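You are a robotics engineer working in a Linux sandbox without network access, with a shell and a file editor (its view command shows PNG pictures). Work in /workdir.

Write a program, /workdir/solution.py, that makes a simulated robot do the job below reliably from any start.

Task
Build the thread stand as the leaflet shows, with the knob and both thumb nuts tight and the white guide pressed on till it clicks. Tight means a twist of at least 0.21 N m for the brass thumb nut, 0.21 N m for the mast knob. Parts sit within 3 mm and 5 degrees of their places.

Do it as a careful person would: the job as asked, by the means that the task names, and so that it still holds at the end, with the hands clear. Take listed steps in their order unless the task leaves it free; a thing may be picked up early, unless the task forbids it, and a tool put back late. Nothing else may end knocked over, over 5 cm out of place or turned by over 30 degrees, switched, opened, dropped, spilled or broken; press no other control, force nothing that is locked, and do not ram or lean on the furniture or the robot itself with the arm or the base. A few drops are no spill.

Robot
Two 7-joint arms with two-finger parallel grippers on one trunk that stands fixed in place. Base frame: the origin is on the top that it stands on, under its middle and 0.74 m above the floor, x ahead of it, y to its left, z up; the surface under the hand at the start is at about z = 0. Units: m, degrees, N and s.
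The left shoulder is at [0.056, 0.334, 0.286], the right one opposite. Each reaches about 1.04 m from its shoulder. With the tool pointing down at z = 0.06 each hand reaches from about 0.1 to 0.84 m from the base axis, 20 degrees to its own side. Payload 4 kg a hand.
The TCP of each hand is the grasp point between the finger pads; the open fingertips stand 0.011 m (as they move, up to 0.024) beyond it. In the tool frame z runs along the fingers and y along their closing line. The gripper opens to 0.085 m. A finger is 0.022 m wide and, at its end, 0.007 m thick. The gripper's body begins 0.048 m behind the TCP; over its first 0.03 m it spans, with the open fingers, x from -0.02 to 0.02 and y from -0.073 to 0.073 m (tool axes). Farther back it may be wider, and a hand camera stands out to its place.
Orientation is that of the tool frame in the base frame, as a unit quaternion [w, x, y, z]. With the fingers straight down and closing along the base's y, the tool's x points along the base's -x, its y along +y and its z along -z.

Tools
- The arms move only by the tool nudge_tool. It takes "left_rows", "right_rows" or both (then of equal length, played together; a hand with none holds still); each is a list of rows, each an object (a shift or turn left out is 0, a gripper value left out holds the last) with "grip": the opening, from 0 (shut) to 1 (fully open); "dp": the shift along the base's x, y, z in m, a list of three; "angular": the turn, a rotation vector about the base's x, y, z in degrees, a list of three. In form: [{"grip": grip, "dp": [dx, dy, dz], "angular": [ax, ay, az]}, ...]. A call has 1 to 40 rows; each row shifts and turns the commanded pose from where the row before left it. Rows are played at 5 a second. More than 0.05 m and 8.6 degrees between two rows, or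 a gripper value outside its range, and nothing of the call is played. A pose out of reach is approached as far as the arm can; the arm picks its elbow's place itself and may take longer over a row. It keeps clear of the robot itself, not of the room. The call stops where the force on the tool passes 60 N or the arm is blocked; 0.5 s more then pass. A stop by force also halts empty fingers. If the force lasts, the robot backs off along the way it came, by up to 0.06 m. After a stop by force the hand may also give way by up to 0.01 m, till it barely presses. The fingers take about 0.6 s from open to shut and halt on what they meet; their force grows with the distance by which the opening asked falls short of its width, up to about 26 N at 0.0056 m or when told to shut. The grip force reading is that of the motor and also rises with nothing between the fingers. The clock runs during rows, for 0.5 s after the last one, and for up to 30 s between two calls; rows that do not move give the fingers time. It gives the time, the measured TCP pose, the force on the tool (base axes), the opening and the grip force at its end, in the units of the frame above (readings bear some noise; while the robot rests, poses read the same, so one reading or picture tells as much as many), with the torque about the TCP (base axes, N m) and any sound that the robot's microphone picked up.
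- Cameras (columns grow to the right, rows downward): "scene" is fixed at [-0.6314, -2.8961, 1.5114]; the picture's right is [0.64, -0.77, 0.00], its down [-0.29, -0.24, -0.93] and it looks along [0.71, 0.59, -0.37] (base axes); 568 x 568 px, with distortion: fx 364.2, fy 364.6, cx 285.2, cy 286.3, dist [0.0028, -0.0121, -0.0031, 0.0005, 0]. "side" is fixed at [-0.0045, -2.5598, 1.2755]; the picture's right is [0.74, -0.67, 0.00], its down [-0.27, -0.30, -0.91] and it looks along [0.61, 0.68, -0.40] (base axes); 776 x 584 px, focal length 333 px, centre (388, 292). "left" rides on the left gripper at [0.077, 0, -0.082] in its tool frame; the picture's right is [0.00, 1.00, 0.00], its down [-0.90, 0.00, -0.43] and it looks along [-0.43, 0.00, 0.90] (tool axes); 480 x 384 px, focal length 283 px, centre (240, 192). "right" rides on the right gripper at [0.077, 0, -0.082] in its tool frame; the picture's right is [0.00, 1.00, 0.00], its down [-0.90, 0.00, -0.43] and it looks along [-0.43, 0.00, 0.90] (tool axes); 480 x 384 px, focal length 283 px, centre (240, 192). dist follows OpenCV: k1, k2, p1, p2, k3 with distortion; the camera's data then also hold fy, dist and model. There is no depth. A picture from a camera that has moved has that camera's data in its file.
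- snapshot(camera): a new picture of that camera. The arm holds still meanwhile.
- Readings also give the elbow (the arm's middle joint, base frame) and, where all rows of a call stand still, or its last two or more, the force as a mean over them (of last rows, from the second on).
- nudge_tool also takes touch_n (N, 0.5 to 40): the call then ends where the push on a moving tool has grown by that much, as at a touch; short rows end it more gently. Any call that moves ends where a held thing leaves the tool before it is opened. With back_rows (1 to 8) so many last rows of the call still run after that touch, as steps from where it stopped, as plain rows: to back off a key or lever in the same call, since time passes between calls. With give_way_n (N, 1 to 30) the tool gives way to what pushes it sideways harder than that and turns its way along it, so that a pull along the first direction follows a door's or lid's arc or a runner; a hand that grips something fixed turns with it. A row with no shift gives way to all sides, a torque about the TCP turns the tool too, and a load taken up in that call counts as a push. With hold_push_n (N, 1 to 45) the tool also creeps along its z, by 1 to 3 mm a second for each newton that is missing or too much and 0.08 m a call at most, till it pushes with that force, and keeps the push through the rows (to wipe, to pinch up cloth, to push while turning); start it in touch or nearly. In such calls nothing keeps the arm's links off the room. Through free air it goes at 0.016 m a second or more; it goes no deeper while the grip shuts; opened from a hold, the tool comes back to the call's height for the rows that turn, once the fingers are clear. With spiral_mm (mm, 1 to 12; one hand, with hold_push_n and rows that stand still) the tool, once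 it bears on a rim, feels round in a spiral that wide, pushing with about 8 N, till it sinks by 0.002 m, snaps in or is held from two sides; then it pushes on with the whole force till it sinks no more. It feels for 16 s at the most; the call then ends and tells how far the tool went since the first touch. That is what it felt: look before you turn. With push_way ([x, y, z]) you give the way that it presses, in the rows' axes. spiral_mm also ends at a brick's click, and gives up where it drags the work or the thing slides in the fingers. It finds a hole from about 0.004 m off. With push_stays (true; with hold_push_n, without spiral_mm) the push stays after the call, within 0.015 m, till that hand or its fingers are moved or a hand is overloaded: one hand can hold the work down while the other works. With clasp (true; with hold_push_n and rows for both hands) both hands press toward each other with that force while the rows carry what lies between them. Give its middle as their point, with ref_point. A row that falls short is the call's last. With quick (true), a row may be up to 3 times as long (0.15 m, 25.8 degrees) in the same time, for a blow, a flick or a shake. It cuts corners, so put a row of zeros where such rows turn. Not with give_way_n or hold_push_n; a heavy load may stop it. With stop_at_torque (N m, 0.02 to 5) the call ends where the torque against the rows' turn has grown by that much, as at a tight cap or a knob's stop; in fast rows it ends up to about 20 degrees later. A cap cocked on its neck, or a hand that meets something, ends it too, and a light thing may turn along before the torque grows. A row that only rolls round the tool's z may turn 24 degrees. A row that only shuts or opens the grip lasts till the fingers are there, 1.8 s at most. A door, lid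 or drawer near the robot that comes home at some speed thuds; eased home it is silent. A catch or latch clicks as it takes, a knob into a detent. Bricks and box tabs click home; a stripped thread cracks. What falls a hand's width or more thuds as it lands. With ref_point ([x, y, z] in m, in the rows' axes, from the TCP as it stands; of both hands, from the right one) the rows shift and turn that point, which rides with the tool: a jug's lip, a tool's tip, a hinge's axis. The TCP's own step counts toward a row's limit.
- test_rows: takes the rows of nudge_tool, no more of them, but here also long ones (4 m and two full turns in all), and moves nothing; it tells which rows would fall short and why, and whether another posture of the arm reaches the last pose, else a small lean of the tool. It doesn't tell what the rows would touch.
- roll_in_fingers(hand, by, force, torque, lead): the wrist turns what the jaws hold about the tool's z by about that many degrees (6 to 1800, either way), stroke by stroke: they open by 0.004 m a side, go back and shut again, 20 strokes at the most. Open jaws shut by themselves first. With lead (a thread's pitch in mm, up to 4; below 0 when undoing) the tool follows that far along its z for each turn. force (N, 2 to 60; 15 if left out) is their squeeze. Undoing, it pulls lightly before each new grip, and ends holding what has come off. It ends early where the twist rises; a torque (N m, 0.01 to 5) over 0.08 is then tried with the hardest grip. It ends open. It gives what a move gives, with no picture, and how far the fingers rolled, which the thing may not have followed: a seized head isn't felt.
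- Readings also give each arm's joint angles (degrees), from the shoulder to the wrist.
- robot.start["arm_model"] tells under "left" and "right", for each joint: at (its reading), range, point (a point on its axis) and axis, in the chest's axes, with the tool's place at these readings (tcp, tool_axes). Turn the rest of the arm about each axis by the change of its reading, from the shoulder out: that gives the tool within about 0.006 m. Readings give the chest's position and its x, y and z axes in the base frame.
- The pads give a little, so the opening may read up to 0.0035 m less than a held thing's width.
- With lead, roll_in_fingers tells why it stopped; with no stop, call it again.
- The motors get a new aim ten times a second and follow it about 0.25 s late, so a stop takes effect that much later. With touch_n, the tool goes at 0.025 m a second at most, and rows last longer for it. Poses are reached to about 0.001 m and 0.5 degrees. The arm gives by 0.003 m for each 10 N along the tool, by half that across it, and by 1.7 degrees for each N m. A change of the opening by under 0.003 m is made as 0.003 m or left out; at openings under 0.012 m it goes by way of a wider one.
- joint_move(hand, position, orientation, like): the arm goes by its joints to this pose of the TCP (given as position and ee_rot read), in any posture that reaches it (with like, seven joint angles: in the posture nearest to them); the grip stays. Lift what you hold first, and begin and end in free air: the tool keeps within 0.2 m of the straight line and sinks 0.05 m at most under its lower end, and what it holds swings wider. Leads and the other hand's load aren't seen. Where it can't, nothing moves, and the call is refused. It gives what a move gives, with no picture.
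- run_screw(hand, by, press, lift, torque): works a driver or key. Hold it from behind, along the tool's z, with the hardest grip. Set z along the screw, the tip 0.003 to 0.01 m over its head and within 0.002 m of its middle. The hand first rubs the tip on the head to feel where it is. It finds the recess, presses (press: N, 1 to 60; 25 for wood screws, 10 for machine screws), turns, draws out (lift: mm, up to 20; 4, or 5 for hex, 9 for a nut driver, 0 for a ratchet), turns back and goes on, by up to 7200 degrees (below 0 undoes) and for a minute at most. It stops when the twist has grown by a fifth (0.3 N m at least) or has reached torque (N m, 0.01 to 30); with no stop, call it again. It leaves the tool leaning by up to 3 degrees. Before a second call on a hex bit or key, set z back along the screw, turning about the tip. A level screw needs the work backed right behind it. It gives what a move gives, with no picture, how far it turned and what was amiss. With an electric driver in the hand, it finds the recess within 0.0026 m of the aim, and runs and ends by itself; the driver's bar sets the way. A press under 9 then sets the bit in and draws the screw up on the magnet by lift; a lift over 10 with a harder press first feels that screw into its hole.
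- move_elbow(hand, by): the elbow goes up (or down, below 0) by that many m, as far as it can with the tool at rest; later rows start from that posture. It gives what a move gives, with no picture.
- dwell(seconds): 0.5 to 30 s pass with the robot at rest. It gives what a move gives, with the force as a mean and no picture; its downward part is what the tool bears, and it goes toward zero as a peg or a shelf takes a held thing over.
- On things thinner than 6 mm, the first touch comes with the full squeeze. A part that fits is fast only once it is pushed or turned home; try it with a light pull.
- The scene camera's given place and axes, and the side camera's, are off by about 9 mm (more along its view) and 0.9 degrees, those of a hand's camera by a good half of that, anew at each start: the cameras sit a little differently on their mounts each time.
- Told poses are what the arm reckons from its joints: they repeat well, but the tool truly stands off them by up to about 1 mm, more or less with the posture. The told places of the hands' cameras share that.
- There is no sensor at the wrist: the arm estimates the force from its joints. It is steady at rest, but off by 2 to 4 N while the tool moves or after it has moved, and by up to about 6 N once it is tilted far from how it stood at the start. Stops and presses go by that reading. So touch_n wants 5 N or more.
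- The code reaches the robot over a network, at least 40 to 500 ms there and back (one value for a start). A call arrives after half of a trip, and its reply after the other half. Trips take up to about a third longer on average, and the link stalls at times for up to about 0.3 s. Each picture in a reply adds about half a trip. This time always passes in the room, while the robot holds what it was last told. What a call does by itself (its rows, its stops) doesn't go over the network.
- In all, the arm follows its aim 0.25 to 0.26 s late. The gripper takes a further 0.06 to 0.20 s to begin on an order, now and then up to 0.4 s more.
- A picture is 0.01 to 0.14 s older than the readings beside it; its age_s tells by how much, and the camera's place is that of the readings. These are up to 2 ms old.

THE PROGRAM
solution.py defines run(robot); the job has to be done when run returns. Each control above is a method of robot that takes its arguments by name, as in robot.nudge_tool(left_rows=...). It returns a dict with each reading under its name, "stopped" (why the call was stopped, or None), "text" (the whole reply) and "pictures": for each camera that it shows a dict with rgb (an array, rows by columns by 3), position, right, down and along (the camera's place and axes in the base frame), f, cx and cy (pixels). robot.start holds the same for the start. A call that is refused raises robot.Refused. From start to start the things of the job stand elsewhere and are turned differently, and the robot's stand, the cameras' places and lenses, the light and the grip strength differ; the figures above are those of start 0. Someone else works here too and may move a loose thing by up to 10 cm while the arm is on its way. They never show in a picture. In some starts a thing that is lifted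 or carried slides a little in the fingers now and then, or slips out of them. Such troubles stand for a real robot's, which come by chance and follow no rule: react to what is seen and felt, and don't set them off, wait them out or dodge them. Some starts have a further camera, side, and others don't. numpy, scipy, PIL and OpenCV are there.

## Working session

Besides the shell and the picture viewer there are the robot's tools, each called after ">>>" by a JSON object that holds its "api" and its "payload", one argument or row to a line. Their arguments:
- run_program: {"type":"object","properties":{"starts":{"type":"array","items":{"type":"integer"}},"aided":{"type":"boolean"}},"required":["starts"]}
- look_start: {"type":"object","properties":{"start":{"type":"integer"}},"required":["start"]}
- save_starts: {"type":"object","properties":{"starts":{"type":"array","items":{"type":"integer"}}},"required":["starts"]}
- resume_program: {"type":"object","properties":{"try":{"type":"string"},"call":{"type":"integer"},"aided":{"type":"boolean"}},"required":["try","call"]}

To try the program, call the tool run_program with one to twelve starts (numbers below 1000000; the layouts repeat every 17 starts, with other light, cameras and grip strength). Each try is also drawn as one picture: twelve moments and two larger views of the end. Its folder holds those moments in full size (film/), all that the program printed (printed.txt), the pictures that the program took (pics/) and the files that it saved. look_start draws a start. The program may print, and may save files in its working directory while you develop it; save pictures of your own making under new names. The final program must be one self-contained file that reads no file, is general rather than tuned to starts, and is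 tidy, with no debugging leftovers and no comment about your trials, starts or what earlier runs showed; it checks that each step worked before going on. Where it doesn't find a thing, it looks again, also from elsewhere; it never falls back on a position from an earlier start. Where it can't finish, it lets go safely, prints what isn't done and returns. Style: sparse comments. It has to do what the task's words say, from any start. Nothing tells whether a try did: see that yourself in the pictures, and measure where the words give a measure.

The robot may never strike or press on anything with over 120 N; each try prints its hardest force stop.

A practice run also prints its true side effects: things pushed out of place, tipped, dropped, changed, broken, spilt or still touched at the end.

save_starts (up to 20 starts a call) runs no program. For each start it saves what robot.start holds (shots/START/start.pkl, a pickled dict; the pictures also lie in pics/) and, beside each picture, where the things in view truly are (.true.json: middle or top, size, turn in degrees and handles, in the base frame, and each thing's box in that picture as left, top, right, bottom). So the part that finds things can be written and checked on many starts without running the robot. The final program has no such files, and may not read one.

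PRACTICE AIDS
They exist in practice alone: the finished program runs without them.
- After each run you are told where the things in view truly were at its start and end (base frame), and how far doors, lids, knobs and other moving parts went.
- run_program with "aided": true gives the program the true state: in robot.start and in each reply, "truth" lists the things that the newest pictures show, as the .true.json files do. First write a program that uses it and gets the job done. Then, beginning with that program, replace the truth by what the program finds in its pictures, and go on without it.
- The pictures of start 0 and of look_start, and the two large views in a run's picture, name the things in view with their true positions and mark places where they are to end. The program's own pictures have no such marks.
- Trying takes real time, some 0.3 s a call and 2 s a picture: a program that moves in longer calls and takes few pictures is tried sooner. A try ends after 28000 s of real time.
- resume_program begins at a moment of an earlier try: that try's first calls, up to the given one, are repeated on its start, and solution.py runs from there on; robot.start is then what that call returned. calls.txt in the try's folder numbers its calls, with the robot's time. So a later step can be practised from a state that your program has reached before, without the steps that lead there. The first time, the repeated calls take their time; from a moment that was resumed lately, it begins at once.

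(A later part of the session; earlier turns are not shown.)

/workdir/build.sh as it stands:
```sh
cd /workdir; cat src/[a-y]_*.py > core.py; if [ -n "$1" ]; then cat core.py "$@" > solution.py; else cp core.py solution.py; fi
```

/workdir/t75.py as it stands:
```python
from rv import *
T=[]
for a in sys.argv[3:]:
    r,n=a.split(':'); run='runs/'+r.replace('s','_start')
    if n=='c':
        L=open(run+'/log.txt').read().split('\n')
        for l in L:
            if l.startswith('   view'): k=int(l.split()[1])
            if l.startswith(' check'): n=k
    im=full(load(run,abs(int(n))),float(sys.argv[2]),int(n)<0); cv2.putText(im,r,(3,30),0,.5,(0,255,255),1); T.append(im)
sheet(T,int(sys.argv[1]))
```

```bash
cd /workdir; sh build.sh; cat dg.py; cat dev.py | head -120; ls runs/031_start78 | head -20; cat runs/031_start78/printed.txt | tail -20
```

```text
"""dg.py RUN step [maxlines]: digest of a step"""
import sys,re
L=open('runs/'+sys.argv[1].replace('s','_start')+'/log.txt').read().split('\n'); on=False; out=[]; v=''
for l in L:
    if l.startswith('STEP'): on=l.split()[1]==sys.argv[2]
    if not on: continue
    if l.startswith('   view'): v='v'+l.split()[1]; continue
    if l.startswith('   #') or l.startswith((' true_place',' pinpoint')): continue
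    l=re.sub(r'\.\d(?=[,\]])','',l); l=re.sub(r' tool \[.*?\] w [\d.]+','',l); l=l.replace(', ',',')
    for k in('tension ','brass thumb ',' yarn cone','china ','cone ','true-est '): l=l.replace(k,'')
    out.append((v+' ' if l[:6] in(' check',' make_',' seek:',' seat_',' fit_h') else '')+l.strip()[:95])
a=int(sys.argv[4]) if len(sys.argv)>4 else 0
print('\n'.join(out[a:a+int((sys.argv+[40])[3])]), f'\n({len(out)} lines)')


# dev only
import pickle, time, base64, traceback
LOG = open('log.txt', 'w')
STATE = None
HOOK = [None]
_print = print
def log(*a): _print(*a, file=LOG, flush=True)
def print(*a): log('!!', *a); _print(f'[{NOW["n"]}]', *[str(x)[:110] for x in a])
NOW = {'n': 0, 'v': 0, 'b': None, 'last': {}, 't': 0}
def uvz(p):
    b = NOW['b'].bench
    return np.round(b.board.local(p) / MM, 1).tolist()
def r1(x): return np.round(x, 1).tolist()
class Proxy:
    def __init__(s, robot, start):
        s.r, s.start, s.Refused = robot, start, robot.Refused
    def __getattr__(s, name):
        f = getattr(s.r, name)
        def call(**k):
            NOW['n'] += 1
            r = f(**k)
            if name != 'snapshot':
                h = k.get('hand') or ('left' if 'left_rows' in k else 'right')
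                NOW['last'] = {x: y for x, y in r.items() if x not in ('pictures', 'truth', 'text')}; NOW['t'] = r['t']
                o = {x: y for x, y in k.items() if not x.endswith('_rows') and x not in ('position', 'orientation', 'like', 'hand', 'push_way')}
                ex = {x[:14]: str(y)[:150] if x != 'stopped' else y[11:18] + y[y.find(':'):][:60] for x, y in r.items() if y is not None and not (x.startswith(('left_', 'right_', 'chest')) or 'joints allow' in x or x in ('text', 'truth', 'pictures', 't'))}
                log(f"   #{NOW['n']} t{r['t']} {h[0]}{len(k.get(h + '_rows', []))} {uvz(r[h + '_position'])} F{r[h + '_force']} w{r[h + '_gripper_width'] * 1e3:.1f} J3,7 {r[h + '_joint angles'][2]:.0f},{r[h + '_joint angles'][6]:.0f} e{r[h + '_elbow'][2]:.2f}", o or '', ex or '')
            return r
        return call
def dump(b):
    P = lambda p: p and (p.p, p.R)
    return dict(board=P(b.bench.board), base=P(b.bench.base.pose), leaflet=P(b.bench.leaflet.pose),
                parts=[(t.kind.name, P(t.pose), t.leaning, t.racked, P(t.seat), [(P(h.pose), h.leaning, h.racked) for h in t.haunts]) for t in b.bench.parts],
                built=[b.bench.parts.index(t) for t in b.built], arms={h: (P(a.mount), a.wood, P(a.aim), a.heard) for h, a in b.arms.items()},
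                load=b.load and (b.bench.parts.index(b.load.thing), P(b.load.hold), b.load.arm.hand, b.load.width, next((i for i, g in enumerate(grasps(b.load.thing.kind)) if g[1].letting_go is b.load.grasp.letting_go), 0)),
                now={k: v for k, v in NOW.items() if k != 'b'}, start={k: v for k, v in b.robot.start.items() if k in ('arm_model', 'chest position')})
def restore(b, d):
    P = lambda p: p and Pose(*p)
    kinds = {k.name: k for k in LOOSE + [r[0] for r in RACKED]}
    B = b.bench; B.board = B.rack.pose = B.stools.pose = P(d['board']); B.base.pose = P(d['base']); B.leaflet.pose = P(d['leaflet']); B.parts = []
    for n, p, le, ra, se, la in d['parts']:
        t = Thing(kinds[n], P(p), le, ra); t.seat = P(se); t.haunts = [Thing(t.kind, P(a), x, y) for a, x, y in la] if isinstance(la, list) else []; B.parts.append(t)
    b.built = [B.parts[i] for i in d['built']]
    for h, (m, w, aim, heard) in d['arms'].items(): a = b.arms[h]; a.mount, a.wood, a.aim, a.heard = P(m), w, P(aim), heard
    if d['load']:
        i, hold, h, w, g = d['load']; b.load = Load(b.arms[h], B.parts[i], grasps(B.parts[i].kind)[g][1]); b.load.hold, b.load.width = P(hold), w
_look = Arm.look
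def look(self):
    v = _look(self); NOW['v'] += 1; v.number = NOW['v']
    p = self.shot['pictures'][self.hand]
    pickle.dump(dict(p, rgb=cv2.imencode('.png', np.asarray(p['rgb']))[1], hand=self.hand, tcp=(self.pose.p, self.pose.R), width=self.width, mount=(self.mount.p, self.mount.R), cast=self.wood,
                     truth=self.shot.get('truth'), tag=traceback.extract_stack()[-3].name, t=self.reply['t'], joints=self.joints, extra=dump(NOW['b'])), open(f'v{v.number:03d}.pkl', 'wb'))
    log(f'   view {v.number} #{NOW["n"]}', traceback.extract_stack()[-3].name)
    return v
Arm.look = look
def wrapm(cls, name, after):
    f = getattr(cls, name) if cls else globals()[name]
    def g(*a, **k):
        t = time.process_time(); r = f(*a, **k); s = after(r, *a, **k)
        if s: log(f' {name}:', s, f'({time.process_time() - t:.0f}s)' if time.process_time() - t > 2 else '')
        return r
    setattr(cls, name, g) if cls else globals().__setitem__(name, g)
def desc(t): return f'{t.kind.name} ' + (f'{uvz(t.middle)} t{angle(t.pose.z, EZ):.0f} s{t.score:.2f}' if t.pose else 'LOST')
def held_truth(v, hold):
    t = NOW['b'].load.thing; c = (v.tool * hold)(t.shape.middle)
    return ' '.join(f"true-est {r1(v.tool.R.T @ (o['centre'] - c) / MM)} tilt {o['tilt']}" for o in v.arm.shot.get('truth') or [] if o['name'] == t.kind.name and norm(o['centre'] - c) < 0.025)
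def true_of(t, v):
    O = [o for o in v.arm.shot.get('truth') or [] if o['name'] == t.kind.name]
    o = t.pose and O and min(O, key=lambda o: norm(o['centre'] - t.middle))
    return f" | true-est {r1((o['centre'] - t.middle) / MM)} t{o['tilt']}" if o else ''.join(f" | true {uvz(np.array(o['centre']))} t{o['tilt']}" for o in O)
wrapm(Keeper, 'check', lambda r, s, t, v: f'{r} {desc(t)}' + 'L' * bool(t.leaning) + 'R' * bool(t.racked) + true_of(t, v))
wrapm(Keeper, 'watch', lambda r, s, *a: r and [desc(t) for t in s.bench.parts if not t.pose or t.shape is CONE])
wrapm(Keeper, 'take_stock', lambda r, s: [desc(t) for t in s.bench.parts if not t.racked])
wrapm(Keeper, 'make_out', lambda r, s, t, p: f'{r} at {uvz(p)} {desc(t)}' + true_of(t, s.views[-1]))
wrapm(Keeper, 'follow_base', lambda r, s: f'{r1((r(s.bench.base.pose.p) - s.bench.base.pose.p) / MM)} {bearing(r.R[:, 0]):.1f}')
wrapm(Keeper, 'seek', lambda r, s, t, *a: desc(t))
wrapm(Handler, 'plan', lambda r, *a: f'{r.arm.hand} cost {r.cost:.0f} tilt {r.grasp.tilt} tool {r1(r.grasp.tool.p / MM)} w {r.grasp.width / MM:.1f} to {uvz(r.goal.pose.p)}' if r else 'none')
wrapm(None, 'plan_rescue', lambda r, *a: f'{r.arm.hand} cost {r.cost:.0f} tilt {r.grasp.tilt} tool {r1(r.grasp.tool.p / MM)} w {r.grasp.width / MM:.1f} to {uvz(r.goal.pose.p)}' if r else 'none')
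wrapm(Handler, 'pinpoint', lambda r, s, t, v: f'{r1((r(t.shape.middle) - t.middle) / MM)} {r.degrees_to(t.pose):.1f}deg like {likeness(t.kind, r, [v], s.bench.things(t)):.2f}')
wrapm(None, 'fit_held', lambda r, sh, h, v, *a: f'{r1((r(h.inv().p)) / MM)} {r1(rotation_vector(r.R @ h.R.T))} e{v.agreement(*v.outline(sh, v.tool * r, held=True)[1:3]):.2f} ' + held_truth(v, r))
wrapm(Builder, 'true_place', lambda r, s, *a: r1(r @ s.bench.board.R / MM))
wrapm(Handler, 'lower', lambda r, s, tool, left: f'left {r / MM:.1f} of {left / MM:.1f}, off {r1((s.load.arm.pose.p - tool.p) @ s.bench.board.R / MM)[:2]}')
wrapm(Builder, 'skew', lambda r, *a: f'{r:.1f}')
wrapm(Screwing, 'tighten', lambda r, s, *a: f'{r} turned {s.goal.turned:.0f} range {s.low:.0f} {s.high:.0f}')
wrapm(Builder, 'seat_in', lambda r, *a: f'{r[0]:.2f} {r[1] / MM:.1f}')
_build_in = Builder.build_in
def build_in(self, kind, *a):
    pickle.dump(dump(self), open(f'state{len(self.built)}.pkl', 'wb'))
    log(f'STEP {len(self.built)} {kind.name} after call {NOW["n"]} t{NOW["t"]} cpu {time.process_time():.0f}')
    if len(self.built) == STOP: raise SystemExit
    _build_in(self, kind, *a)
Builder.build_in = build_in
_init = Builder.__init__
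def init(self, robot):
    start = dict(robot.start)
    if STATE:
        d = pickle.loads(base64.b64decode(STATE)); start = {**d['start'], **d['now']['last']}; NOW.update(d['now'])
    _init(self, Proxy(robot, start)); NOW['b'] = self
    if STATE:
        restore(self, d); self.get_bearings = self.take_stock = lambda: None
Builder.__init__ = init
STOP = None
_run = run
def run(robot):
    try:
        if HOOK[0]: HOOK[0](Builder(robot))
        else: _run(robot)
    except SystemExit: pass
    except Exception: log(traceback.format_exc()); _print('CRASH', traceback.format_exc()[-150:])
    log(f'END t{NOW["t"]} calls {NOW["n"]} views {NOW["v"]} cpu {time.process_time():.0f}')
calls.txt
film
film.png
log.txt
pics
printed.txt
solution.py
state0.pkl
state1.pkl
state10.pkl
state11.pkl
state12.pkl
state13.pkl
state14.pkl
state15.pkl
state16.pkl
state2.pkl
state3.pkl
state4.pkl
state5.pkl
gave up
```

```bash
cd /workdir; grep -n -i "force" runs/031_start78/log.txt | grep -i "stop\|passed\|60" | head; grep -n -i "stopped" runs/031_start78/calls.txt | head -5; head -3 runs/031_start78/calls.txt; wc -l runs/031_start78/log.txt; wc -l src/*
```

```text
55:   #48 t142.2 r12 [-1.4, -70.1, 50.3] F[-0.3, -0.2, -4.8] w18.2 J3,7 10,-43 e0.41 {'touch_n': 7} {'stopped': 'row 11 : the force on the tool changed by as much as was asked; the', 'stopped in row': "the force on the tool changed by as much as was asked; the commanded pose now lies on the row's line, as far along as the tool got"}
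168:   #121 t320.2 r16 [-65.3, -52.4, 76.6] F[1.8, 1.0, -1.4] w13.2 J3,7 8,46 e0.59 {'touch_n': 7} {'stopped': 'row 15 : the force on the tool changed by as much as was asked; the', 'stopped in row': "the force on the tool changed by as much as was asked; the commanded pose now lies on the row's line, as far along as the tool got"}
194:   #138 t363.7 l15 [66.5, -52.9, 76.3] F[-0.5, -0.7, 2.0] w12.5 J3,7 -3,3 e0.59 {'touch_n': 7} {'stopped': 'row 14 : the force on the tool changed by as much as was asked; the', 'stopped in row': "the force on the tool changed by as much as was asked; the commanded pose now lies on the row's line, as far along as the tool got"}
239:   #169 t435.5 r11 [-65.6, -51.9, 90.6] F[-0.3, -0.1, -1.8] w26.7 J3,7 -40,104 e0.57 {'touch_n': 7} {'stopped': 'row 8 (: the force on the tool changed by as much as was asked; the', 'stopped in row': "the force on the tool changed by as much as was asked; the commanded pose now lies on the row's line, as far along as the tool got"}
308:   #223 t605.6 l11 [66.7, -51.4, 86.7] F[0.1, -0.5, 2.3] w27.1 J3,7 39,-121 e0.56 {'touch_n': 7} {'stopped': 'row 11 : the force on the tool changed by as much as was asked; the', 'stopped in row': "the force on the tool changed by as much as was asked; the commanded pose now lies on the row's line, as far along as the tool got"}
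468:   #334 t942.0 l26 [66.2, 33.1, 106.0] F[-1.4, -2.5, 4.0] w47.2 J3,7 -18,36 e0.63 {'touch_n': 7} {'stopped': 'row 26 : the force on the tool changed by as much as was asked; the', 'stopped in row': "the force on the tool changed by as much as was asked; the commanded pose now lies on the row's line, as far along as the tool got"}
520:   #368 t1054.3 l24 [-104.6, -103.8, 93.3] F[-0.3, -3.3, 1.2] w0.0 J3,7 -5,-21 e0.58  {'stopped': 'row 16 : the force on the tool passed its limit at 60 N (the readin', 'stops so far': '1, the hardest at 60 N', 'stopped in row': 'the force on the tool passed its limit at 60 N (the readings are from after the stop); the commanded pose is now the measured one'}
545:   #385 t1093.8 r8 [-263.7, 74.9, 48.1] F[-0.1, 1.3, -1.6] w18.2 J3,7 11,-87 e0.66 {'touch_n': 7} {'stopped': 'row 4 (: the force on the tool changed by as much as was asked; the', 'stops so far': '1, the hardest at 60 N', 'stopped in row': "the force on the tool changed by as much as was asked; the commanded pose now lies on the row's line, as far along as the tool got"}
568:   #400 t1131.1 r15 [0.8, 50.9, 154.4] F[0.9, 3.4, -0.7] w18.2 J3,7 11,-120 e0.60 {'touch_n': 7} {'stopped': 'row 10 : the force on the tool changed by as much as was asked; the', 'stops so far': '1, the hardest at 60 N', 'stopped in row': "the force on the tool changed by as much as was asked; the commanded pose now lies on the row's line, as far along as the tool got"}
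1 1.4 s nudge_tool
2 2.9 s nudge_tool
3 11.8 s joint_move
1085 runs/031_start78/log.txt
   124 src/a_head.py
   152 src/b_shapes.py
   122 src/c_parts.py
   238 src/d_view.py
   162 src/e_arm.py
   287 src/f_bench.py
   159 src/g_space.py
   256 src/h_plan.py
   133 src/i_scout.py
   177 src/j_keep.py
   201 src/k_handle.py
   259 src/l_build.py
  2270 total
```

```bash
cd /workdir; sed -n 455,540p runs/031_start78/log.txt | cut -c1-170; cat drop3.py
```

```text
   view 81 #326 look_at
 check: True orange yarn cone [274.9, 114.5, 56.7] t1 s0.77 | true-est [0.7, -0.8, -0.7] t0 
 plan: left cost 3 tilt 0 tool [0.0, 0.0, 77.7] w 48.0 to [66.0, 32.0, 23.8] 
   #327 t923.1 l2 [275.2, 113.7, 154.8] F[1.3, -1.2, 0.8] w62.4 J3,7 -8,29 e0.62  
   view 82 #328 take
 pinpoint: [0.1, -0.0, -0.2] 0.1deg like 0.76 
   #329 t927.8 l12 [274.5, 114.4, 78.9] F[1.0, -0.6, 1.8] w62.4 J3,7 -8,29 e0.59 {'touch_n': 9} 
   #330 t929.9 l1 [274.1, 114.4, 79.2] F[-0.6, -0.6, 2.3] w47.9 J3,7 -7,28 e0.59  
   #331 t931.7 l4 [274.5, 114.2, 109.8] F[1.1, -1.3, -0.2] w47.9 J3,7 -8,29 e0.61  
   #332 t934.9 l10 [65.3, 32.3, 183.0] F[0.4, 0.4, 0.5] w47.2 J3,7 -21,39 e0.65  
   view 83 #333 hover
 fit_held: [0.4, -0.1, 0.3] [0.0, 0.9, -0.0] e0.65 true-est [-0.4, -0.3, 3.0] tilt 0 
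 true_place: [0.2, 0.7, 0.0] 
   #334 t942.0 l26 [66.2, 33.1, 106.0] F[-1.4, -2.5, 4.0] w47.2 J3,7 -18,36 e0.63 {'touch_n': 7} {'stopped': 'row 26 : the force on the tool changed by as much as was ask
 lower: left 2.7 of 64.7, off [-0.2, -0.2] 
   #335 t943.3 l1 [66.2, 33.1, 105.9] F[-1.5, -2.7, 3.5] w57.1 J3,7 -18,36 e0.63  
   #336 t946.2 l6 [65.8, 31.7, 181.1] F[0.4, -1.2, 1.2] w57.1 J3,7 -20,38 e0.65  
   view 84 #337 let_go
 seat_in: 0.25 2.0 
STEP 15 green mast after call 337 t946.2 cpu 89
   #338 t951.4 l15 [334.2, 355.3, 331.1] F[-0.6, -2.1, 1.5] w57.1 J3,7 9,5 e0.68  
   #339 t954.1 r8 [-358.4, -109.7, 220.6] F[1.3, 1.4, -1.2] w85.1 J3,7 -2,24 e0.71  
   view 85 #340 look_at
 check: True green mast [-344.6, -110.1, 65.8] t0 s0.00R | true-est [-0.2, -0.8, 0.2] t0 
 plan: right cost 4 tilt 0 tool [0.0, 0.0, 124.4] w 18.0 to [0.0, 32.0, 17.8] 
   #341 t956.9 r2 [-344.1, -109.8, 175.3] F[0.8, 1.4, 1.0] w32.0 J3,7 -3,22 e0.70  
   view 86 #342 take
 pinpoint: [-1.0, -0.7, -0.9] 0.6deg like 0.64 
   #343 t961.0 r12 [-345.0, -110.0, 124.2] F[-0.2, 0.3, 0.1] w32.0 J3,7 -3,21 e0.70 {'touch_n': 9} 
   #344 t962.3 r1 [-344.5, -109.8, 124.5] F[-0.2, 0.5, 0.5] w18.2 J3,7 -3,21 e0.70  
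   #345 t964.0 r4 [-344.5, -109.2, 154.1] F[2.7, 0.6, -1.9] w18.2 J3,7 -3,22 e0.70  
   #346 t968.3 r13 [-53.4, -22.9, 243.7] F[2.8, 2.2, -1.4] w30.4 J3,7 -6,-0 e0.64  
DROP green mast 12 [-54.2, -22.9, 184.1]
   #347 t969.8 r1 [-53.5, -22.8, 243.7] F[2.8, 2.1, -1.5] w0.0 J3,7 -6,-0 e0.64  
!! the green mast slipped out
   #348 t971.3 r1 [-53.5, -22.9, 243.7] F[2.9, 2.2, -1.5] w32.0 J3,7 -6,-0 e0.64  
   #349 t972.7 r2 [-53.3, -23.0, 274.8] F[0.5, 3.6, -1.4] w32.0 J3,7 -6,0 e0.64  
   #350 t977.0 r13 [-427.9, -296.5, 290.3] F[2.9, -0.4, -3.1] w32.0 J3,7 18,2 e0.71  
   #351 t980.7 l13 [8.2, -2.6, 236.1] F[-0.1, -0.5, 1.5] w85.1 J3,7 -1,-59 e0.66  
   view 87 #352 look_at
 follow_base: [0.0, 0.0, 0.0] 0.0 
   #353 t985.8 l13 [335.2, 354.0, 330.7] F[0.5, -1.5, 2.2] w85.1 J3,7 10,5 e0.68  
   #354 t989.9 r12 [-54.4, -31.5, 228.2] F[0.2, 1.0, -2.3] w85.1 J3,7 11,-82 e0.63  
   view 88 #355 look_at
   #356 t997.5 r12 [-427.6, -296.1, 291.1] F[1.5, 3.7, -2.1] w85.1 J3,7 17,2 e0.71  
   #357 t1002.5 l16 [33.9, -7.2, 152.6] F[0.4, -2.0, -0.3] w85.1 J3,7 -20,38 e0.63  
   view 89 #358 look_at
 seek: green mast [1.5, -24.9, 22.8] t90 s0.64 (6s)
   #359 t1007.4 l1 [10.1, -10.3, 167.8] F[-0.3, -1.0, 1.6] w85.1 J3,7 -20,36 e0.64  
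   view 90 #360 look_at
 check: False green mast [1.4, -24.8, 22.6] t90 s0.64L | true-est [1.5, -0.8, 0.4] t90 
   #361 t1011.9 l12 [-17.3, -13.7, 167.0] F[-0.3, -0.8, -0.1] w85.1 J3,7 -38,94 e0.65  
   view 91 #362 look_at
 check: True green mast [1.6, -26.4, 22.5] t90 s0.59 | true-est [0.2, 0.1, 0.5] t90 
 plan: none (5s)
 plan: none (5s)
 plan: none (5s)
 plan: none (5s)
 plan_rescue: left cost 50 tilt 90 tool [-19.9, 0.2, 87.1] w 18.2 to [-135.0, -120.0, 9.0] (6s)
   #363 t1041.2 l5 [24.5, -24.5, 87.6] F[-0.9, -1.4, 1.3] w27.1 J3,7 -32,80 e0.59  
   view 92 #364 take
 pinpoint: [0.2, 0.1, -0.1] 0.4deg like 0.66 
   #365 t1045.3 l12 [24.1, -25.0, 42.7] F[0.6, -1.3, 1.4] w27.1 J3,7 -30,79 e0.57 {'touch_n': 9} 
   #366 t1047.6 l1 [23.0, -25.0, 43.1] F[0.4, -1.3, 1.0] w18.2 J3,7 -30,78 e0.57  
   #367 t1049.3 l4 [22.8, -25.2, 72.1] F[-1.5, -0.9, 1.8] w18.2 J3,7 -31,80 e0.58  
   #368 t1054.3 l24 [-104.6, -103.8, 93.3] F[-0.3, -3.3, 1.2] w0.0 J3,7 -5,-21 e0.58  {'stopped': 'row 16 : the force on the tool passed its limit at 60 N (the readin', '
!! the green mast slipped out
   #369 t1055.8 l1 [-104.2, -104.3, 92.7] F[-0.6, -3.1, 1.1] w26.7 J3,7 -4,-21 e0.58  {'stops so far': '1, the hardest at 60 N'}
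   #370 t1057.5 l3 [-104.3, -104.1, 122.9] F[-0.4, -0.8, 2.1] w26.7 J3,7 -5,-21 e0.59  {'stops so far': '1, the hardest at 60 N'}
   #371 t1059.7 l5 [5.0, -7.1, 236.1] F[0.6, -1.4, 1.9] w85.1 J3,7 -3,-15 e0.66  {'stops so far': '1, the hardest at 60 N'}
   view 93 #372 look_at
 follow_base: [34.5, -41.4, -0.0] 23.4 
   #373 t1064.0 l13 [490.7, 226.1, 331.3] F[1.0, -1.6, 1.4] w85.1 J3,7 16,7 e0.68  {'stops so far': '1, the hardest at 60 N'}
   #374 t1067.7 r10 [-99.7, -50.4, 228.3] F[0.4, 0.3, -0.9] w85.1 J3,7 10,-71 e0.65  {'stops so far': '1, the hardest at 60 N'}
   view 94 #375 look_at
 watch: ['purple yarn cone [-66.0, 32.0, 79.8] t0 s0.79', 'orange yarn cone [66.0, 32.0, 79.8] t0 s0.77', 'mast knob LOST'] 
 seek: green mast [-68.1, -10.8, 22.1] t90 s0.53 (3s)
   #376 t1072.5 r3 [-62.5, 2.5, 172.5] F[0.9, 0.9, -1.0] w85.1 J3,7 9,-78 e0.64  {'stops so far': '1, the hardest at 60 N'}
   view 95 #377 look_at
 check: True green mast [-68.2, -11.3, 22.9] t89 s0.58 | true-est [-0.5, -0.2, 0.1] t90 
 plan: right cost 66 tilt 90 tool [18.4, 0.0, 115.0] w 18.0 to [-346.0, -6.0, 9.0] (2s)
   #378 t1079.8 r12 [-19.1, -18.2, 87.7] F[2.0, 2.4, -1.3] w31.7 J3,7 24,-140 e0.58  {'stops so far': '1, the hardest at 60 N'}
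   view 96 #379 take
 pinpoint: [-0.3, -0.0, -0.1] 0.8deg like 0.71 
   #380 t1083.8 r12 [-18.4, -16.3, 41.9] F[1.8, 0.0, -0.8] w31.7 J3,7 23,-139 e0.55 {'touch_n': 9} {'stops so far': '1, the hardest at 60 N'}
   #381 t1085.2 r1 [-18.4, -16.2, 42.1] F[1.2, -0.6, -1.5] w18.2 J3,7 23,-139 e0.55  {'stops so far': '1, the hardest at 60 N'}


# dev: forced drops anywhere in the carry
DROP = {'rng': None, 'armed': None}
_bi = Builder.build_in
def build_in(self, kind, *a):
    if DROP['rng'] is None:
        DROP['rng'] = np.random.default_rng(int(abs(self.bench.board.p[0]) * 1e7) % 100000)
    DROP['armed'] = kind if DROP['rng'].random() < {DISC: 0.12, GUIDE_ARM: 1, KNOB: 0.5}.get(kind, 0.25) else None
    _bi(self, kind, *a)
Builder.build_in = build_in
_play = Arm.play
def play(self, poses, opening=None, then=None, **o):
    b = NOW['b']
    if b.load and b.load.thing.kind is DROP['armed'] and b.load.arm is self and traceback.extract_stack()[-2].name == 'travel':
        DROP['armed'] = None
        k = int(len(poses) * DROP['rng'].uniform(.25, .8))
        _play(self, [self.aim] + poses[:k], None, min(0.085, self.width + 0.012))
        log('DROP', b.load.thing.kind.name, k, uvz((self.pose * b.load.hold)(b.load.thing.shape.middle)))
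        _play(self, [self.aim], 0)
        return 'dropped'
    return _play(self, poses, opening, then, **o)
Arm.play = play
def print(*a):
    log('!!', *a)
    if NOW['b'].veer > 60: _print('gave up'); raise SystemExit
    if str(a[0]).startswith(('Stopped', 'The thread')): _print(str(a[0])[:70])
```

```bash
cd /workdir; cat src/e_arm src/g_space 2>/dev/null || cat src/e_arm.py src/g_space.py
```

```text
# ---------------------------------------------------------------- the arms

UPPER_ARM, FOREARM, HAND = 0.4208, 0.3143, 0.3095
LIMITS = np.array([(-160, 160), (-50, 118), (14, 143), (-165, 165), (8, 114), (-166, 166)])
FULL_OPENING = 0.085
STROKE = 130  # degrees of roll either way in screwing
GIVE = 0.3 * MM  # per newton along the tool
LENS = Pose((0.077, 0, -0.082), turn(EY, -25.5) @ turn(EZ, 90))
HAND_BODY = [(-22, 22, -38, 38, -80, -48), (-41, 41, -41, 41, -110, -80, 36), (-46, 46, -46, 46, -350, -110, 44),
             (55, 100, -16, 16, -112, -74), (30, 80, -47, 47, -168, -112, 15), (-60, -30, -18, 18, -122, -84)]


def fingertip(width):
    """How far the fingertips stand beyond the TCP."""
    return np.sqrt(0.0575 ** 2 - (width / 2 - 0.0055) ** 2) - 0.033


def fingers(width, opening):
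    """Boxes (mm) round the fingers as they go between width and opening."""
    tip, back, a, b = fingertip(width) / MM, fingertip(opening) / MM, width / 2 / MM, opening / 2 / MM
    one = [(-11, 11, a, b + 7.5, back - 38, tip), (-9, 9, a, b + 14, back - 38, tip - 9),
           (-15, 15, a, b + 34, back - 54, tip - 36), (-20, 20, a / 2, b / 3 + 60, -80, tip - 54)]
    return one + [(x0, x1, -y1, -y0, z0, z1) for x0, x1, y0, y1, z0, z1 in one]


def rolls(pose, degrees, step=23.5):
    count = int(abs(degrees) / step) + 1
    return [pose * at(0, 0, 0, degrees * (k + 1) / count) for k in range(count)]


class Arm:
    def __init__(self, robot, hand):
        self.robot, self.hand = robot, hand
        points = np.array(robot.start['arm_model'][hand]['point']) + robot.start['chest position']
        self.shoulder = np.r_[points[0, :2], points[1, 2]]
        self.side = 1 if hand == 'left' else -1
        self.mount = Pose()
        self.wood = np.zeros(3)
        self.heard, self.missed = '', []
        self.read(robot.start)
        self.aim = self.pose

    def read(self, reply):
        w, x, y, z = reply[self.hand + '_ee_rot']
        self.pose = Pose(reply[self.hand + '_position'], Rotation.from_quat([x, y, z, w]).as_matrix())
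        self.width = reply[self.hand + '_gripper_width']
        self.force = np.array(reply[self.hand + '_force'])
        self.joints = np.array(reply[self.hand + '_joint angles'])
        self.heard += str(reply.get('heard') or '')
        self.reply = reply
        return reply

    def posture(self, pose):
        """The elbow-up angles that come nearest to pose: swing, lean, elbow and the wrist's three."""
        wrist = pose.p - HAND * pose.z - self.shoulder
        d = np.clip(norm(wrist), 0.15, UPPER_ARM + FOREARM - 1e-4)
        elbow = np.degrees(np.arccos((d * d - UPPER_ARM ** 2 - FOREARM ** 2) / (2 * UPPER_ARM * FOREARM)))
        rise = np.degrees(np.arccos((UPPER_ARM ** 2 + d * d - FOREARM ** 2) / (2 * UPPER_ARM * d)))
        lean = angle(wrist, EZ) - rise
        M = (turn(EZ, bearing(wrist)) @ turn(EY, lean + elbow)).T @ pose.R
        return np.array([bearing(wrist), lean, elbow, bearing(M[:, 2]), angle(M[:, 2], EZ),
                         bearing([M[2, 0], -M[2, 1]])])

    def reaches(self, pose):
        q = self.posture(pose)
        behind_trunk = self.side * (q[0] - bearing(-self.shoulder)) < 0
        return not behind_trunk and bool(((q > LIMITS[:, 0]) & (q < LIMITS[:, 1])).all())

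    def shuns(self, q):
        """Whether posture q is like one that the arm has lately failed to get to."""
        return any((abs(q - missed) < [15, 15, 20, 30, 30, 40]).all() for missed in self.missed)

    def frames(self, q):
        """The tool's pose, the elbow and the wrist in posture q."""
        upper = turn(EZ, q[0]) @ turn(EY, q[1])
        lower = upper @ turn(EY, q[2])
        R = lower @ turn(EZ, q[3]) @ turn(EY, q[4]) @ turn(EZ, q[5] + 180)
        elbow = self.shoulder + UPPER_ARM * upper[:, 2]
        wrist = elbow + FOREARM * lower[:, 2]
        return Pose(wrist + HAND * R[:, 2], R), elbow, wrist

    def present_posture(self):
        q = self.posture(self.aim)
        q[5] += 360 * round((self.side * self.joints[6] - q[5]) / 360)
        return q

    @property
    def roll(self):
        return self.present_posture()[5]

    def play(self, poses, opening=None, then=None, **options):
        """Leads the commanded pose through poses, one row each; tells why it stopped, if it did.

        The fingers go to opening in the first row, and to then in the last."""
        rows = [{'dp': (b.p - a.p).tolist(), 'angular': rotation_vector(b.R @ a.R.T).tolist()}
                for a, b in zip([self.aim, *poses], poses)]
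        for row, width in ((rows[0], opening), (rows[-1], then)):
            if width is not None:
                row['grip'] = float(min(1, width / FULL_OPENING))
        for first in range(0, len(rows), 40):
            try:
                self.read(self.robot.nudge_tool(**{self.hand + '_rows': rows[first:first + 40]}, **options))
            except self.robot.Refused as refusal:
                self.aim = poses[first - 1] if first else self.aim
                raise Trouble(f'a move was refused: {refusal}')
            if self.reply['stopped']:
                self.aim = self.pose
                if 'touch_n' in options and len(poses) > 1:
                    way = unit(poses[-1].p - poses[-2].p)
                    self.aim = poses[-1].shifted(way * (way @ (self.pose.p - poses[-1].p)))
                return self.reply['stopped']
        self.aim = self.pose.up(-GIVE * self.force[2]) if 'hold_push_n' in options else poses[-1]

    def line(self, goal, step=0.04, degrees=8, **options):
        count = int(max(norm(goal.p - self.aim.p) / step, self.aim.degrees_to(goal) / degrees)) + 1
        return self.play([self.aim.toward(goal, (k + 1) / count) for k in range(count)], **options)

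    def retrace(self, way, aloft):
        """Goes back along a way that could not be followed to its end: to its start or, to stay aloft, to its top."""
        reached = np.argmin([norm(pose.p - self.aim.p) + pose.degrees_to(self.aim) * 2 * MM for pose in way])
        first = np.argmax([round(pose.p[2], 2) for pose in way[:reached + 1]]) if aloft else 0
        self.line(way[reached])
        self.reckon()
        self.play([self.aim.toward(way[reached], 0.5), *way[first:reached + 1][::-1]])
        self.reckon()

    def grip(self, opening):
        self.play([self.aim], opening)

    def push(self, newtons, rows=6, **options):
        self.play([self.aim] * rows, hold_push_n=newtons, push_way=[0, 0, -1], **options)

    def reckon(self):
        """In free air the commanded pose is near the measured one; tells by how much it was thought to differ."""
        off = norm(self.pose.p - self.aim.p) + self.pose.degrees_to(self.aim) * 2 * MM
        self.aim = self.aim.toward(self.pose, 0.3 if off < 2.5 * MM else 1)
        return off

    def raise_elbow(self):
        """The elbow sags as the wrist rolls; routes count on its being up."""
        if norm(self.reply[self.hand + '_elbow'] - self.frames(self.present_posture())[1]) > 0.18:
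            with contextlib.suppress(self.robot.Refused):
                self.read(self.robot.move_elbow(hand=self.hand, by=0.3))

    def swing_to(self, goal):
        """Goes to goal by the joints, into the elbow-up posture."""
        q = self.posture(goal)
        like = [-self.side * q[0], q[1], 0, q[2], self.side * q[3], q[4], self.side * q[5]]
        x, y, z, w = Rotation.from_matrix(goal.R).as_quat().tolist()
        try:
            self.read(self.robot.joint_move(hand=self.hand, position=goal.p.tolist(), orientation=[w, x, y, z],
                                            like=[float(a) for a in like]))
        except self.robot.Refused:
            return False
        self.aim = self.pose if self.reply['stopped'] else goal
        return not self.reply['stopped']

    def look(self):
        self.shot = self.robot.snapshot(camera=self.hand)
        return View(self.shot['pictures'][self.hand], self)


# ---------------------------------------------------------------- room to move

def beads(a, b, radius):
    return np.linspace([*a, radius], [*b, radius], 2 + int(norm(np.subtract(a, b)) / 0.025))


def leg(a, b, step):
    return np.linspace(a, b, 2 + int(abs(b - a).max() / step))[1:]


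def hand_boxes(width, opening=None):
    return Boxes(fingers(width, opening or width) + HAND_BODY)


class Space:
    """What one arm has to keep clear of, with the other arm at other_pose."""

    def __init__(self, bench, arm, other, other_pose, *but):
        self.bench, self.arm = bench, arm
        tool, elbow, wrist = other.frames(other.posture(other_pose))
        self.points = np.vstack([np.zeros(3)] + [t.pose(t.shape.skin) for t in bench.things(*but)])
        cells, self.cell_of = np.unique(np.round(self.points / 0.03), axis=0, return_inverse=True)
        self.cells, self.cell_of = cells * 0.03, self.cell_of.ravel()
        self.robot = np.vstack([beads((0, 0, 0), (0, 0, 1), 0.03), beads((-0.04, 0, 0.05), (0.04, 0, 0.05), 0.05),
                                beads(other.shoulder * [1, 1, 0], other.shoulder, 0.055),
                                beads(other.shoulder, elbow, 0.07), beads(elbow, wrist, 0.07),
                                beads(wrist, tool.p, 0.1)])
        tall = self.cells[self.cells[:, 2] > 0.1]
        self.tall = np.vstack([self.robot, np.c_[tall, np.full(len(tall), 0.015)]])
        self.foot = beads(arm.shoulder * [1, 1, 0], arm.shoulder, 0.052)

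    def gap(self, frame, boxes, balls):
        corners = frame(boxes.corners)
        least = min((corners[..., 2] - self.bench.floor(corners)).min() + 2 * MM,
                    (boxes.gaps(frame.local(balls[:, :3])) - balls[:, 3]).min(), 0.02)
        near = ((self.cells > corners.min((0, 1)) - 0.035) & (self.cells < corners.max((0, 1)) + 0.035)).all(1)
        if least > 0 and near.any():
            near[near] = boxes.gaps(frame.local(self.cells[near])) < least + 0.026
            least = boxes.gaps(frame.local(self.points[near[self.cell_of]])).min(initial=least)
        return least

    def room(self, q, hand, load=None):
        """The least distance from the arm in posture q, and from its load, to anything else; 2 cm at most."""
        tool, elbow, wrist = self.arm.frames(q)
        balls = np.vstack([self.robot, self.foot, beads(self.arm.shoulder, elbow, 0.05)])
        least = self.gap(tool, hand, balls)
        for a, b in ((self.arm.shoulder, elbow), (elbow, wrist)) if least > 0 else ():
            P = self.tall[:, :3] - a
            along = (P @ (b - a) / norm(b - a) ** 2).clip(0, 1)
            least = min(least, (norm(P - along[:, None] * (b - a)) - self.tall[:, 3]).min() - 0.05)
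        if load:
            least = min(least, self.gap(tool * load[0], load[1], balls))
        return least

    def allows(self, pose, hand, margin, load=None):
        return self.arm.reaches(pose) and self.room(self.arm.posture(pose), hand, load) >= margin

    def lifted(self, q, height):
        tool, _, wrist = self.arm.frames(q)
        rise = max(0, height - tool.p[2])
        out, z = (wrist - self.arm.shoulder) * [1, 1, 0], wrist[2] + rise - self.arm.shoulder[2]
        excess = max(0, norm(out) - np.sqrt(max(0.01, 0.72 ** 2 - z * z)))
        new = self.arm.posture(tool.shifted(rise * EZ - excess * unit(out)))
        return (q + wrap(new - q)).clip(np.minimum(q, LIMITS[:, 0]), np.maximum(q, LIMITS[:, 1]))

    def skim(self, arch, hand, load):
        """Lowers an arch as far as there is room under it, so that a part that slips out does not fall far."""
        path = np.vstack([arch[1], leg(arch[1], arch[2], 2.4)])
        tools = [self.arm.frames(q)[0] for q in path]
        ends = [(self.arm.frames(q)[0].p, self.room(q, hand, load) - MM) for q in arch[::3]]

        def clear(tool):
            margin = min(0.019, *[gap + 0.15 * norm((tool.p - end)[:2]) for end, gap in ends])
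            bottom = min((tool * load[0])(load[1].corners)[..., 2].min(), tool(hand.corners)[..., 2].min())
            return bottom > BOARD_TOP + 0.026 and self.allows(tool, hand, margin, load)

        floors = []
        for tool in tools[1:-1]:
            while clear(tool.up(-0.011)):
                tool = tool.up(-0.011)
            floors.append(tool.p[2])
        floors = cv2.dilate(np.array([[ends[0][0][2], *floors, ends[1][0][2]]]), np.ones((1, 3)))
        P = np.array([tool.p for tool in tools])
        sinks = P[:, 2] - (floors - 2 * norm(P[:, None, :2] - P[:, :2])).max(1)
        lowered = [self.arm.posture(tool.up(-max(0, sink))) for tool, sink in zip(tools, sinks)]
        return [arch[0], *(path + wrap(lowered - path)), arch[3]]

    def route(self, first, goal, hand, load=None, lowest=0):
        """Poses that lead from posture first to goal, over or round whatever is in the way; None if there are none."""
        last = self.arm.posture(goal)
        ends = [(self.arm.frames(q)[0].p, min(self.room(q, hand, load), 0.004) - MM) for q in (first, last)]

        def free(a, b, flare=0.03):
            path = leg(a, b, 2.4)
            for k in sorted(range(len(path)), key=lambda k: -(k & -k)):
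                p = self.arm.frames(path[k])[0].p
                if self.room(path[k], hand, load) < min(0.016, *[gap + flare * norm(p - end) for end, gap in ends]):
                    return False
            return True

        lowest = max(lowest, min(p[2] for p, _ in ends))
        heights = [lowest] + [h for h in (0.1, 0.13, 0.16, 0.2, 0.24, 0.29, 0.35, 0.42, 0.5) if h > lowest]
        arches = [[first, self.lifted(first, h), self.lifted(last, h), last] for h in heights]
        clear = (a for flare in (0.25, 0.03) for a in arches if all(free(a[k], a[k + 1], flare) for k in (1, 0, 2)))
        stops = next(clear, None)
        if stops and load:
            stops = self.skim(stops, hand, load)
        stops = stops or self.detour(arches, free)
        return stops and self.rounded(stops, 0.032 if load else 0.045) + [goal]

    def rounded(self, stops, step):
        """Poses, at most step apart, along the way through these postures, with its corners rounded."""
        along = np.r_[0, np.cumsum(abs(np.diff(stops, axis=0)).max(1))]
        ticks = np.arange(-7.2, along[-1] + 8.4, 1.2)
        path = np.column_stack([np.interp(ticks, along, joint) for joint in np.transpose(stops)])
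        poses = [self.arm.frames(path[k:k + 7].mean(0))[0] for k in range(len(path) - 6)]
        rows = poses[:1]
        for pose, following in zip(poses[1:], poses[2:]):
            if norm(following.p - rows[-1].p) > step or following.degrees_to(rows[-1]) > 8.3:
                rows.append(pose)
        return rows[1:]

    def detour(self, arches, free):
        """Grows a tree of postures from either end till the two meet, and cuts the corners of that way."""
        first, last, random = arches[0][0], arches[0][3], np.random.default_rng(0)
        trees = [[[end]] + [[end, a[k]] for a in arches if free(end, a[k])] for end, k in ((first, 1), (last, 2))]

        def nearest(tree, q):
            return min(tree, key=lambda path: norm((path[-1] - q) * [3, 3, 2, 1, 1.5, 0.3]))

        for k in range(3000):
            aim = (first + random.uniform(-0.2, 1.2) * (last - first) + random.normal(0, 30, 6)).clip(*LIMITS.T)
            path = nearest(trees[k % 2], aim)
            q = path[-1] + (aim - path[-1]) * min(1, random.uniform(4, 25) / abs(aim - path[-1]).max())
            u, v, z = self.bench.board.local(self.arm.frames(q)[0].p)
            if -0.7 < u < 0.5 and -0.45 < v < 0.35 and z < 0.5 and free(path[-1], q):
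                trees[k % 2].append(path + [q])
                rest = nearest(trees[1 - k % 2], q)
                if free(q, rest[-1]):
                    way, stops = (path + [q] + rest[::-1])[::-1 if k % 2 else 1], [0]
                    while stops[-1] < len(way) - 1:
                        ahead = range(len(way) - 1, stops[-1] + 1, -1)
                        stops.append(next((j for j in ahead if free(way[stops[-1]], way[j], 0.25)), stops[-1] + 1))
                    return [way[j] for j in stops]

    def vantages(self, target, distance, heading=None, slant=0):
        """Poses from which the camera sees target over the fingers, the handiest first."""
        now, found = self.arm.present_posture(), []
        for yaw, tilt in grid(np.arange(0, 360, 15), (0, 15, 30, 45, -15, -30)):
            R = turn(EZ, yaw + (heading or 0)) @ DOWN @ turn(EY, tilt)
            pose = Pose(target - R @ (LENS.p + distance * turn(EY, -15) @ EZ), R)
            if self.arm.reaches(pose) and pose.p[0] > 0.03:
                effort = abs(self.arm.posture(pose) - now).max() if heading is None else 2 * abs(wrap(yaw))
                found.append((effort + 2 * abs(tilt - slant), pose))
        for _, pose in sorted(found, key=lambda f: f[0]):
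            if self.allows(pose, hand_boxes(FULL_OPENING), 0.018):
                yield pose
```

```bash
cd /workdir; ls src; cat src/k_handle*
```

```text
a_head.py
b_shapes.py
c_parts.py
d_view.py
e_arm.py
f_bench.py
g_space.py
h_plan.py
i_scout.py
j_keep.py
k_handle.py
l_build.py


# ---------------------------------------------------------------- taking and putting

class Handler(Keeper):
    def __init__(self, robot):
        super().__init__(robot)
        self.pulls = []

    def spaces(self, arm, *but):
        return [self.space(a, *but) for a in (arm, self.other(arm))]

    def plan(self, thing, goal, arm, clearance, *but):
        """Rather than fit a part with a steeply tilted hand, stands it up nearby first."""
        spaces, kind = self.spaces(arm, thing, *but), thing.kind
        standing, lying = ([tilt for tilt in kind.asides if (tilt < 45) == up] for up in (True, False))
        return (goal and plan_move(spaces, kind, thing.pose, goal, 30, clearance)
                or plan_aside(spaces, thing, goal, standing, 30, clearance)
                or goal and plan_move(spaces, kind, thing.pose, goal, 135, clearance)
                or plan_aside(spaces, thing, goal, lying, 135, clearance))

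    def fetch(self, thing, goal):
        """Takes up a part on its way to goal, or else the part that is in its way; tells where that goes next."""
        arm = self.inspect(thing)
        loose = [t for t in self.bench.parts if t.pose and not t.seat and t is not thing]
        near = [t for t in loose if norm(t.middle - thing.middle) < 0.22]
        near.sort(key=lambda t: norm((t.middle - thing.middle)[:2]) - t.middle[2])
        for clearance in (ROOMY, TIGHT):
            plan = self.plan(thing, goal, arm, clearance)
            if plan:
                self.take(thing, plan)
                return plan.goal
            for other in near[:4] if goal and self.plan(thing, goal, arm, clearance, *near[:4]) else ():
                if self.plan(thing, goal, arm, clearance, other) and self.plan(other, None, arm, clearance):
                    return self.fetch(other, None)
        if self.forgive():
            return self.fetch(thing, goal)
        plan = plan_rescue(self.spaces(arm, thing), thing)
        if plan:
            self.take(thing, plan)
            return plan.goal
        self.drag(thing, self.spaces(arm, thing))
        raise Trouble(f'the {thing.kind.name} lay where it could not be taken')

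    def poise(self, arm, touch):
        """Brings the shut fingertips just over the pose in which they touch something."""
        self.travel(arm, touch.shifted(-0.03 * touch.z), 0)
        arm.line(touch.up(7 * MM))

    def drag(self, thing, spaces):
        """Draws a part away from what hems it in, with the fingertips pressed lightly on its top."""
        plan = plan_drag(spaces, thing, [pull for place, pull in self.pulls if norm(place - thing.middle) < 8 * MM])
        if not plan:
            raise Trouble(f'no room for the fingertips on the {thing.kind.name}')
        pull, arm, touch = plan
        self.pulls += [(thing.middle, pull), (thing.middle + pull, -pull)]
        self.poise(arm, touch)
        arm.push(7, 8)
        arm.line(arm.aim.shifted(pull), 4 * MM, hold_push_n=7, push_way=[0, 0, -1])
        self.withdraw(arm, 0.04)
        thing.pose = thing.pose.shifted(pull)
        thing.lose()

    def pinpoint(self, thing, view):
        """A part's pose from just before the fingers."""
        kind, others = thing.kind, self.bench.things(thing)
        views = [view] + [v for v in thing.views[:2] if v.arm is view.arm or thing.leaning]
        if thing.racked:
            pose = fit(kind.shape, thing.pose, views, (1.5, 1.5, 0.5), (0.7, 0.7, 2), others=others)
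        else:
            pose = self.bench.refine(kind, thing.pose, views, others, thing.leaning)
        if not kind.turns:
            pose = Pose(pose.p, swing(thing.pose.z, pose.z) @ thing.pose.R)
        if (norm(pose(kind.shape.middle) - thing.middle) > 5 * MM or pose.degrees_to(thing.pose) > 7
                or likeness(kind, pose, [view], others) < 0.3):
            self.blanks.append((kind, thing.middle))
            if self.doubted(thing):
                thing.lose()
            raise Trouble(f'the {kind.name} is not where it was')
        return pose

    def take(self, thing, plan):
        arm, grasp = plan.arm, plan.grasp
        grasp.mishaps += 1
        self.travel(arm, plan.standoff, grasp.opening)
        view = self.look(arm)
        if self.watch(view, thing):
            raise Trouble('something has been moved')
        pose = self.pinpoint(thing, view)
        pick, thing.pose = pose * thing.pose.inv() * plan.pick, pose
        arm.play([pick.shifted(-back * pick.z) for back in np.linspace(grasp.back - 4 * MM, 0, 12)], touch_n=9)
        if norm(arm.pose.p - pick.p) > 3.5 * MM:
            self.withdraw(arm, grasp.back)
            raise Trouble(f'the fingers met something by the {thing.kind.name}')
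        arm.grip(0)
        if not -6 * MM < arm.width - grasp.width < 3 * MM:
            self.blanks += [(thing.kind, thing.middle)] * bool(arm.width < 2 * MM)
            self.withdraw(arm, grasp.back, grasp.opening)
            thing.lose()
            raise Trouble(f'the grip on the {thing.kind.name} is amiss')
        self.load = Load(arm, thing, grasp)
        self.load.hold = self.load.hold.shifted(arm.pose.local(pick.p) * [1, 0, 1])
        thing.leave()
        if not plan.goal.engages(thing):
            self.lift(0.03 + plan.goal.bears(thing) * plan.goal.rise)
        grasp.mishaps -= 1

    def lift(self, height):
        """Raises the load; one that may be caught on a thread is not forced."""
        arm, thing = self.load.arm, self.load.thing
        caught = thing.kind.screwed and thing.haunts[-1].racked
        stopped = arm.line(arm.aim.up(height), 0.01, **{'touch_n': 12} if caught else {})
        if stopped and not self.load.slipped():
            arm.line(arm.aim.up(thing.pose.p[2] - (arm.aim * self.load.hold).p[2]), 0.005)
            self.let_go(thing.pose)
            thing.lose()
        if not self.load or self.load.slipped():
            raise Trouble(f'the {thing.kind.name} did not come up')

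    def withdraw(self, arm, back, opening=None):
        if opening:
            arm.grip(opening)
        arm.line(arm.aim.shifted(-back * arm.aim.z), 0.015)
        arm.reckon()

    def let_go(self, pose):
        """Opens the fingers on a part that is then to lie at pose, and looks at it from a little way back."""
        load, self.load = self.load, None
        load.thing.pose, load.thing.leaning, load.thing.views = pose, False, []
        self.withdraw(load.arm, load.grasp.back, load.grasp.loose)
        return self.look(load.arm)

    def hover(self, goal, jolted=False):
        """Brings the load over goal and sees how it sits in the hand; returns the view and the pose to let it go in."""
        load = self.load
        arm, kind = load.arm, load.thing.kind
        for _ in range(3):
            hold = load.hold
            grasp = load.grasp.moved_to(hold.inv())
            _, pose = release_for(self.space(arm), kind, grasp, goal, arm.present_posture(), TIGHT / 10)
            if not pose:
                break
            self.travel(arm, pose.up(goal.pose.p[2] + goal.rise + HOVER - pose.p[2]) * hold.inv())
            view = self.look(arm)
            if load.slipped():
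                break
            if load.crooked:
                return view, pose
            load.hold = fit_held(kind.shape, hold, view, jolted)
            load.thing.pose = arm.pose * load.hold
            narrower = arm.width < load.width - 3 * MM
            if narrower and view.agreement(*view.outline(kind.shape, load.thing.pose, held=True)[1:3]) < 0.2:
                load.dangle()
            if norm(load.hold.inv().p - hold.inv().p) < 3 * MM and load.hold.degrees_to(hold) < 4:
                return view, pose
        raise Trouble(f'the {kind.name} cannot be put down as it is held')

    def lower(self, tool, left):
        """Lowers the tool till it is at that pose or meets something, most gently with that far left to go."""
        arm = self.load.arm
        heights = [arm.aim.p[2] - tool.p[2] - MM]
        while heights[-1] > 0:
            heights.append(max(0, heights[-1] - (1.5 if abs(heights[-1] - left) < 6 * MM else 4) * MM))
        arm.play([tool.up(h) for h in heights], touch_n=7)
        if self.load.slipped():
            raise Trouble(f'the {self.load.thing.kind.name} slipped out')
        return arm.pose.p[2] - tool.p[2]

    def set_down(self, goal):
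        thing = self.load.thing
        view, pose = self.hover(goal)
        if self.watch(view, thing):
            raise Trouble('something has been moved')
        self.lower(pose * self.load.hold.inv(), 0)
        if angle(pose.z, EZ) < 45:
            pose = pose.turned(swing(pose.z, EZ), pose.p)
        self.check(thing, self.let_go(self.bench.settled(thing.shape, pose)))

    def recover(self):
        """Frees the hands after a trouble: what one still holds is put down."""
        load = self.load
        if not load:
            return
        arm, thing = load.arm, load.thing
        for attempt in range(3):
            if not self.load or load.slipped():
                break
            with reported():
                arm.line(arm.aim.up(0.02), 0.01)
                arm.reckon()
                grasp, space = load.grasp.moved_to(load.hold.inv()), self.space(arm)
                goals = (goal for tilt in thing.kind.asides for goal in resting_places(self.bench, thing, tilt)
                         if release_for(space, thing.kind, grasp, goal, arm.present_posture())[1])
                for goal in itertools.islice(goals, attempt, attempt + 1):
                    self.set_down(goal)
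        if self.load:
            if not load.slipped():
                arm.line(Pose([*arm.aim.p[:2], 0.03], arm.aim.R), 0.005, touch_n=6)
            thing.pose, self.load = arm.pose * load.hold, None
            thing.lose()
            self.withdraw(arm, 0.03, load.grasp.opening)
```

```bash
cd /workdir; export OMP_NUM_THREADS=1; python3 t75.py 3 1 031s78:-91 031s78:-92 031s78:93; grep -n "passed its limit" runs/031_start90/log.txt | cut -c1-120; grep -n "follow_base\|!!\|DROP" runs/031_start78/log.txt | cut -c1-110 | sed -n 1,80p
```

```text
862:   #597 t1749.2 l28 [6.8, -95.4, 41.9] F[0.6, -0.3, -1.0] w0.0 J3,7 23,37 e0.57 {'hold_push_n': 7} {'stopped': 'row 
215:!! the brass thumb nut slipped out
220: follow_base: [0.0, 0.0, 0.0] 0.0 
487:DROP green mast 12 [-54.2, -22.9, 184.1]
489:!! the green mast slipped out
495: follow_base: [0.0, 0.0, 0.0] 0.0 
521:!! the green mast slipped out
526: follow_base: [34.5, -41.4, -0.0] 23.4 
597:!! the left hand fell short: None
601:!! the left hand fell short: None
605:!! the left hand fell short: None
672:!! the right hand fell short: None
733:!! the silver mast is not to be found
737: follow_base: [0.0, 0.0, 0.0] 0.0 
836:!! the right hand fell short: None
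840:!! the right hand fell short: None
844:!! the right hand fell short: None
849:!! the left hand fell short: None
853:!! the left hand fell short: None
857:!! the left hand fell short: None
922:!! the silver mast is not down on its place
925: follow_base: [0.0, 0.0, 0.0] 0.0 
1084:!! the silver mast is not to be found
```

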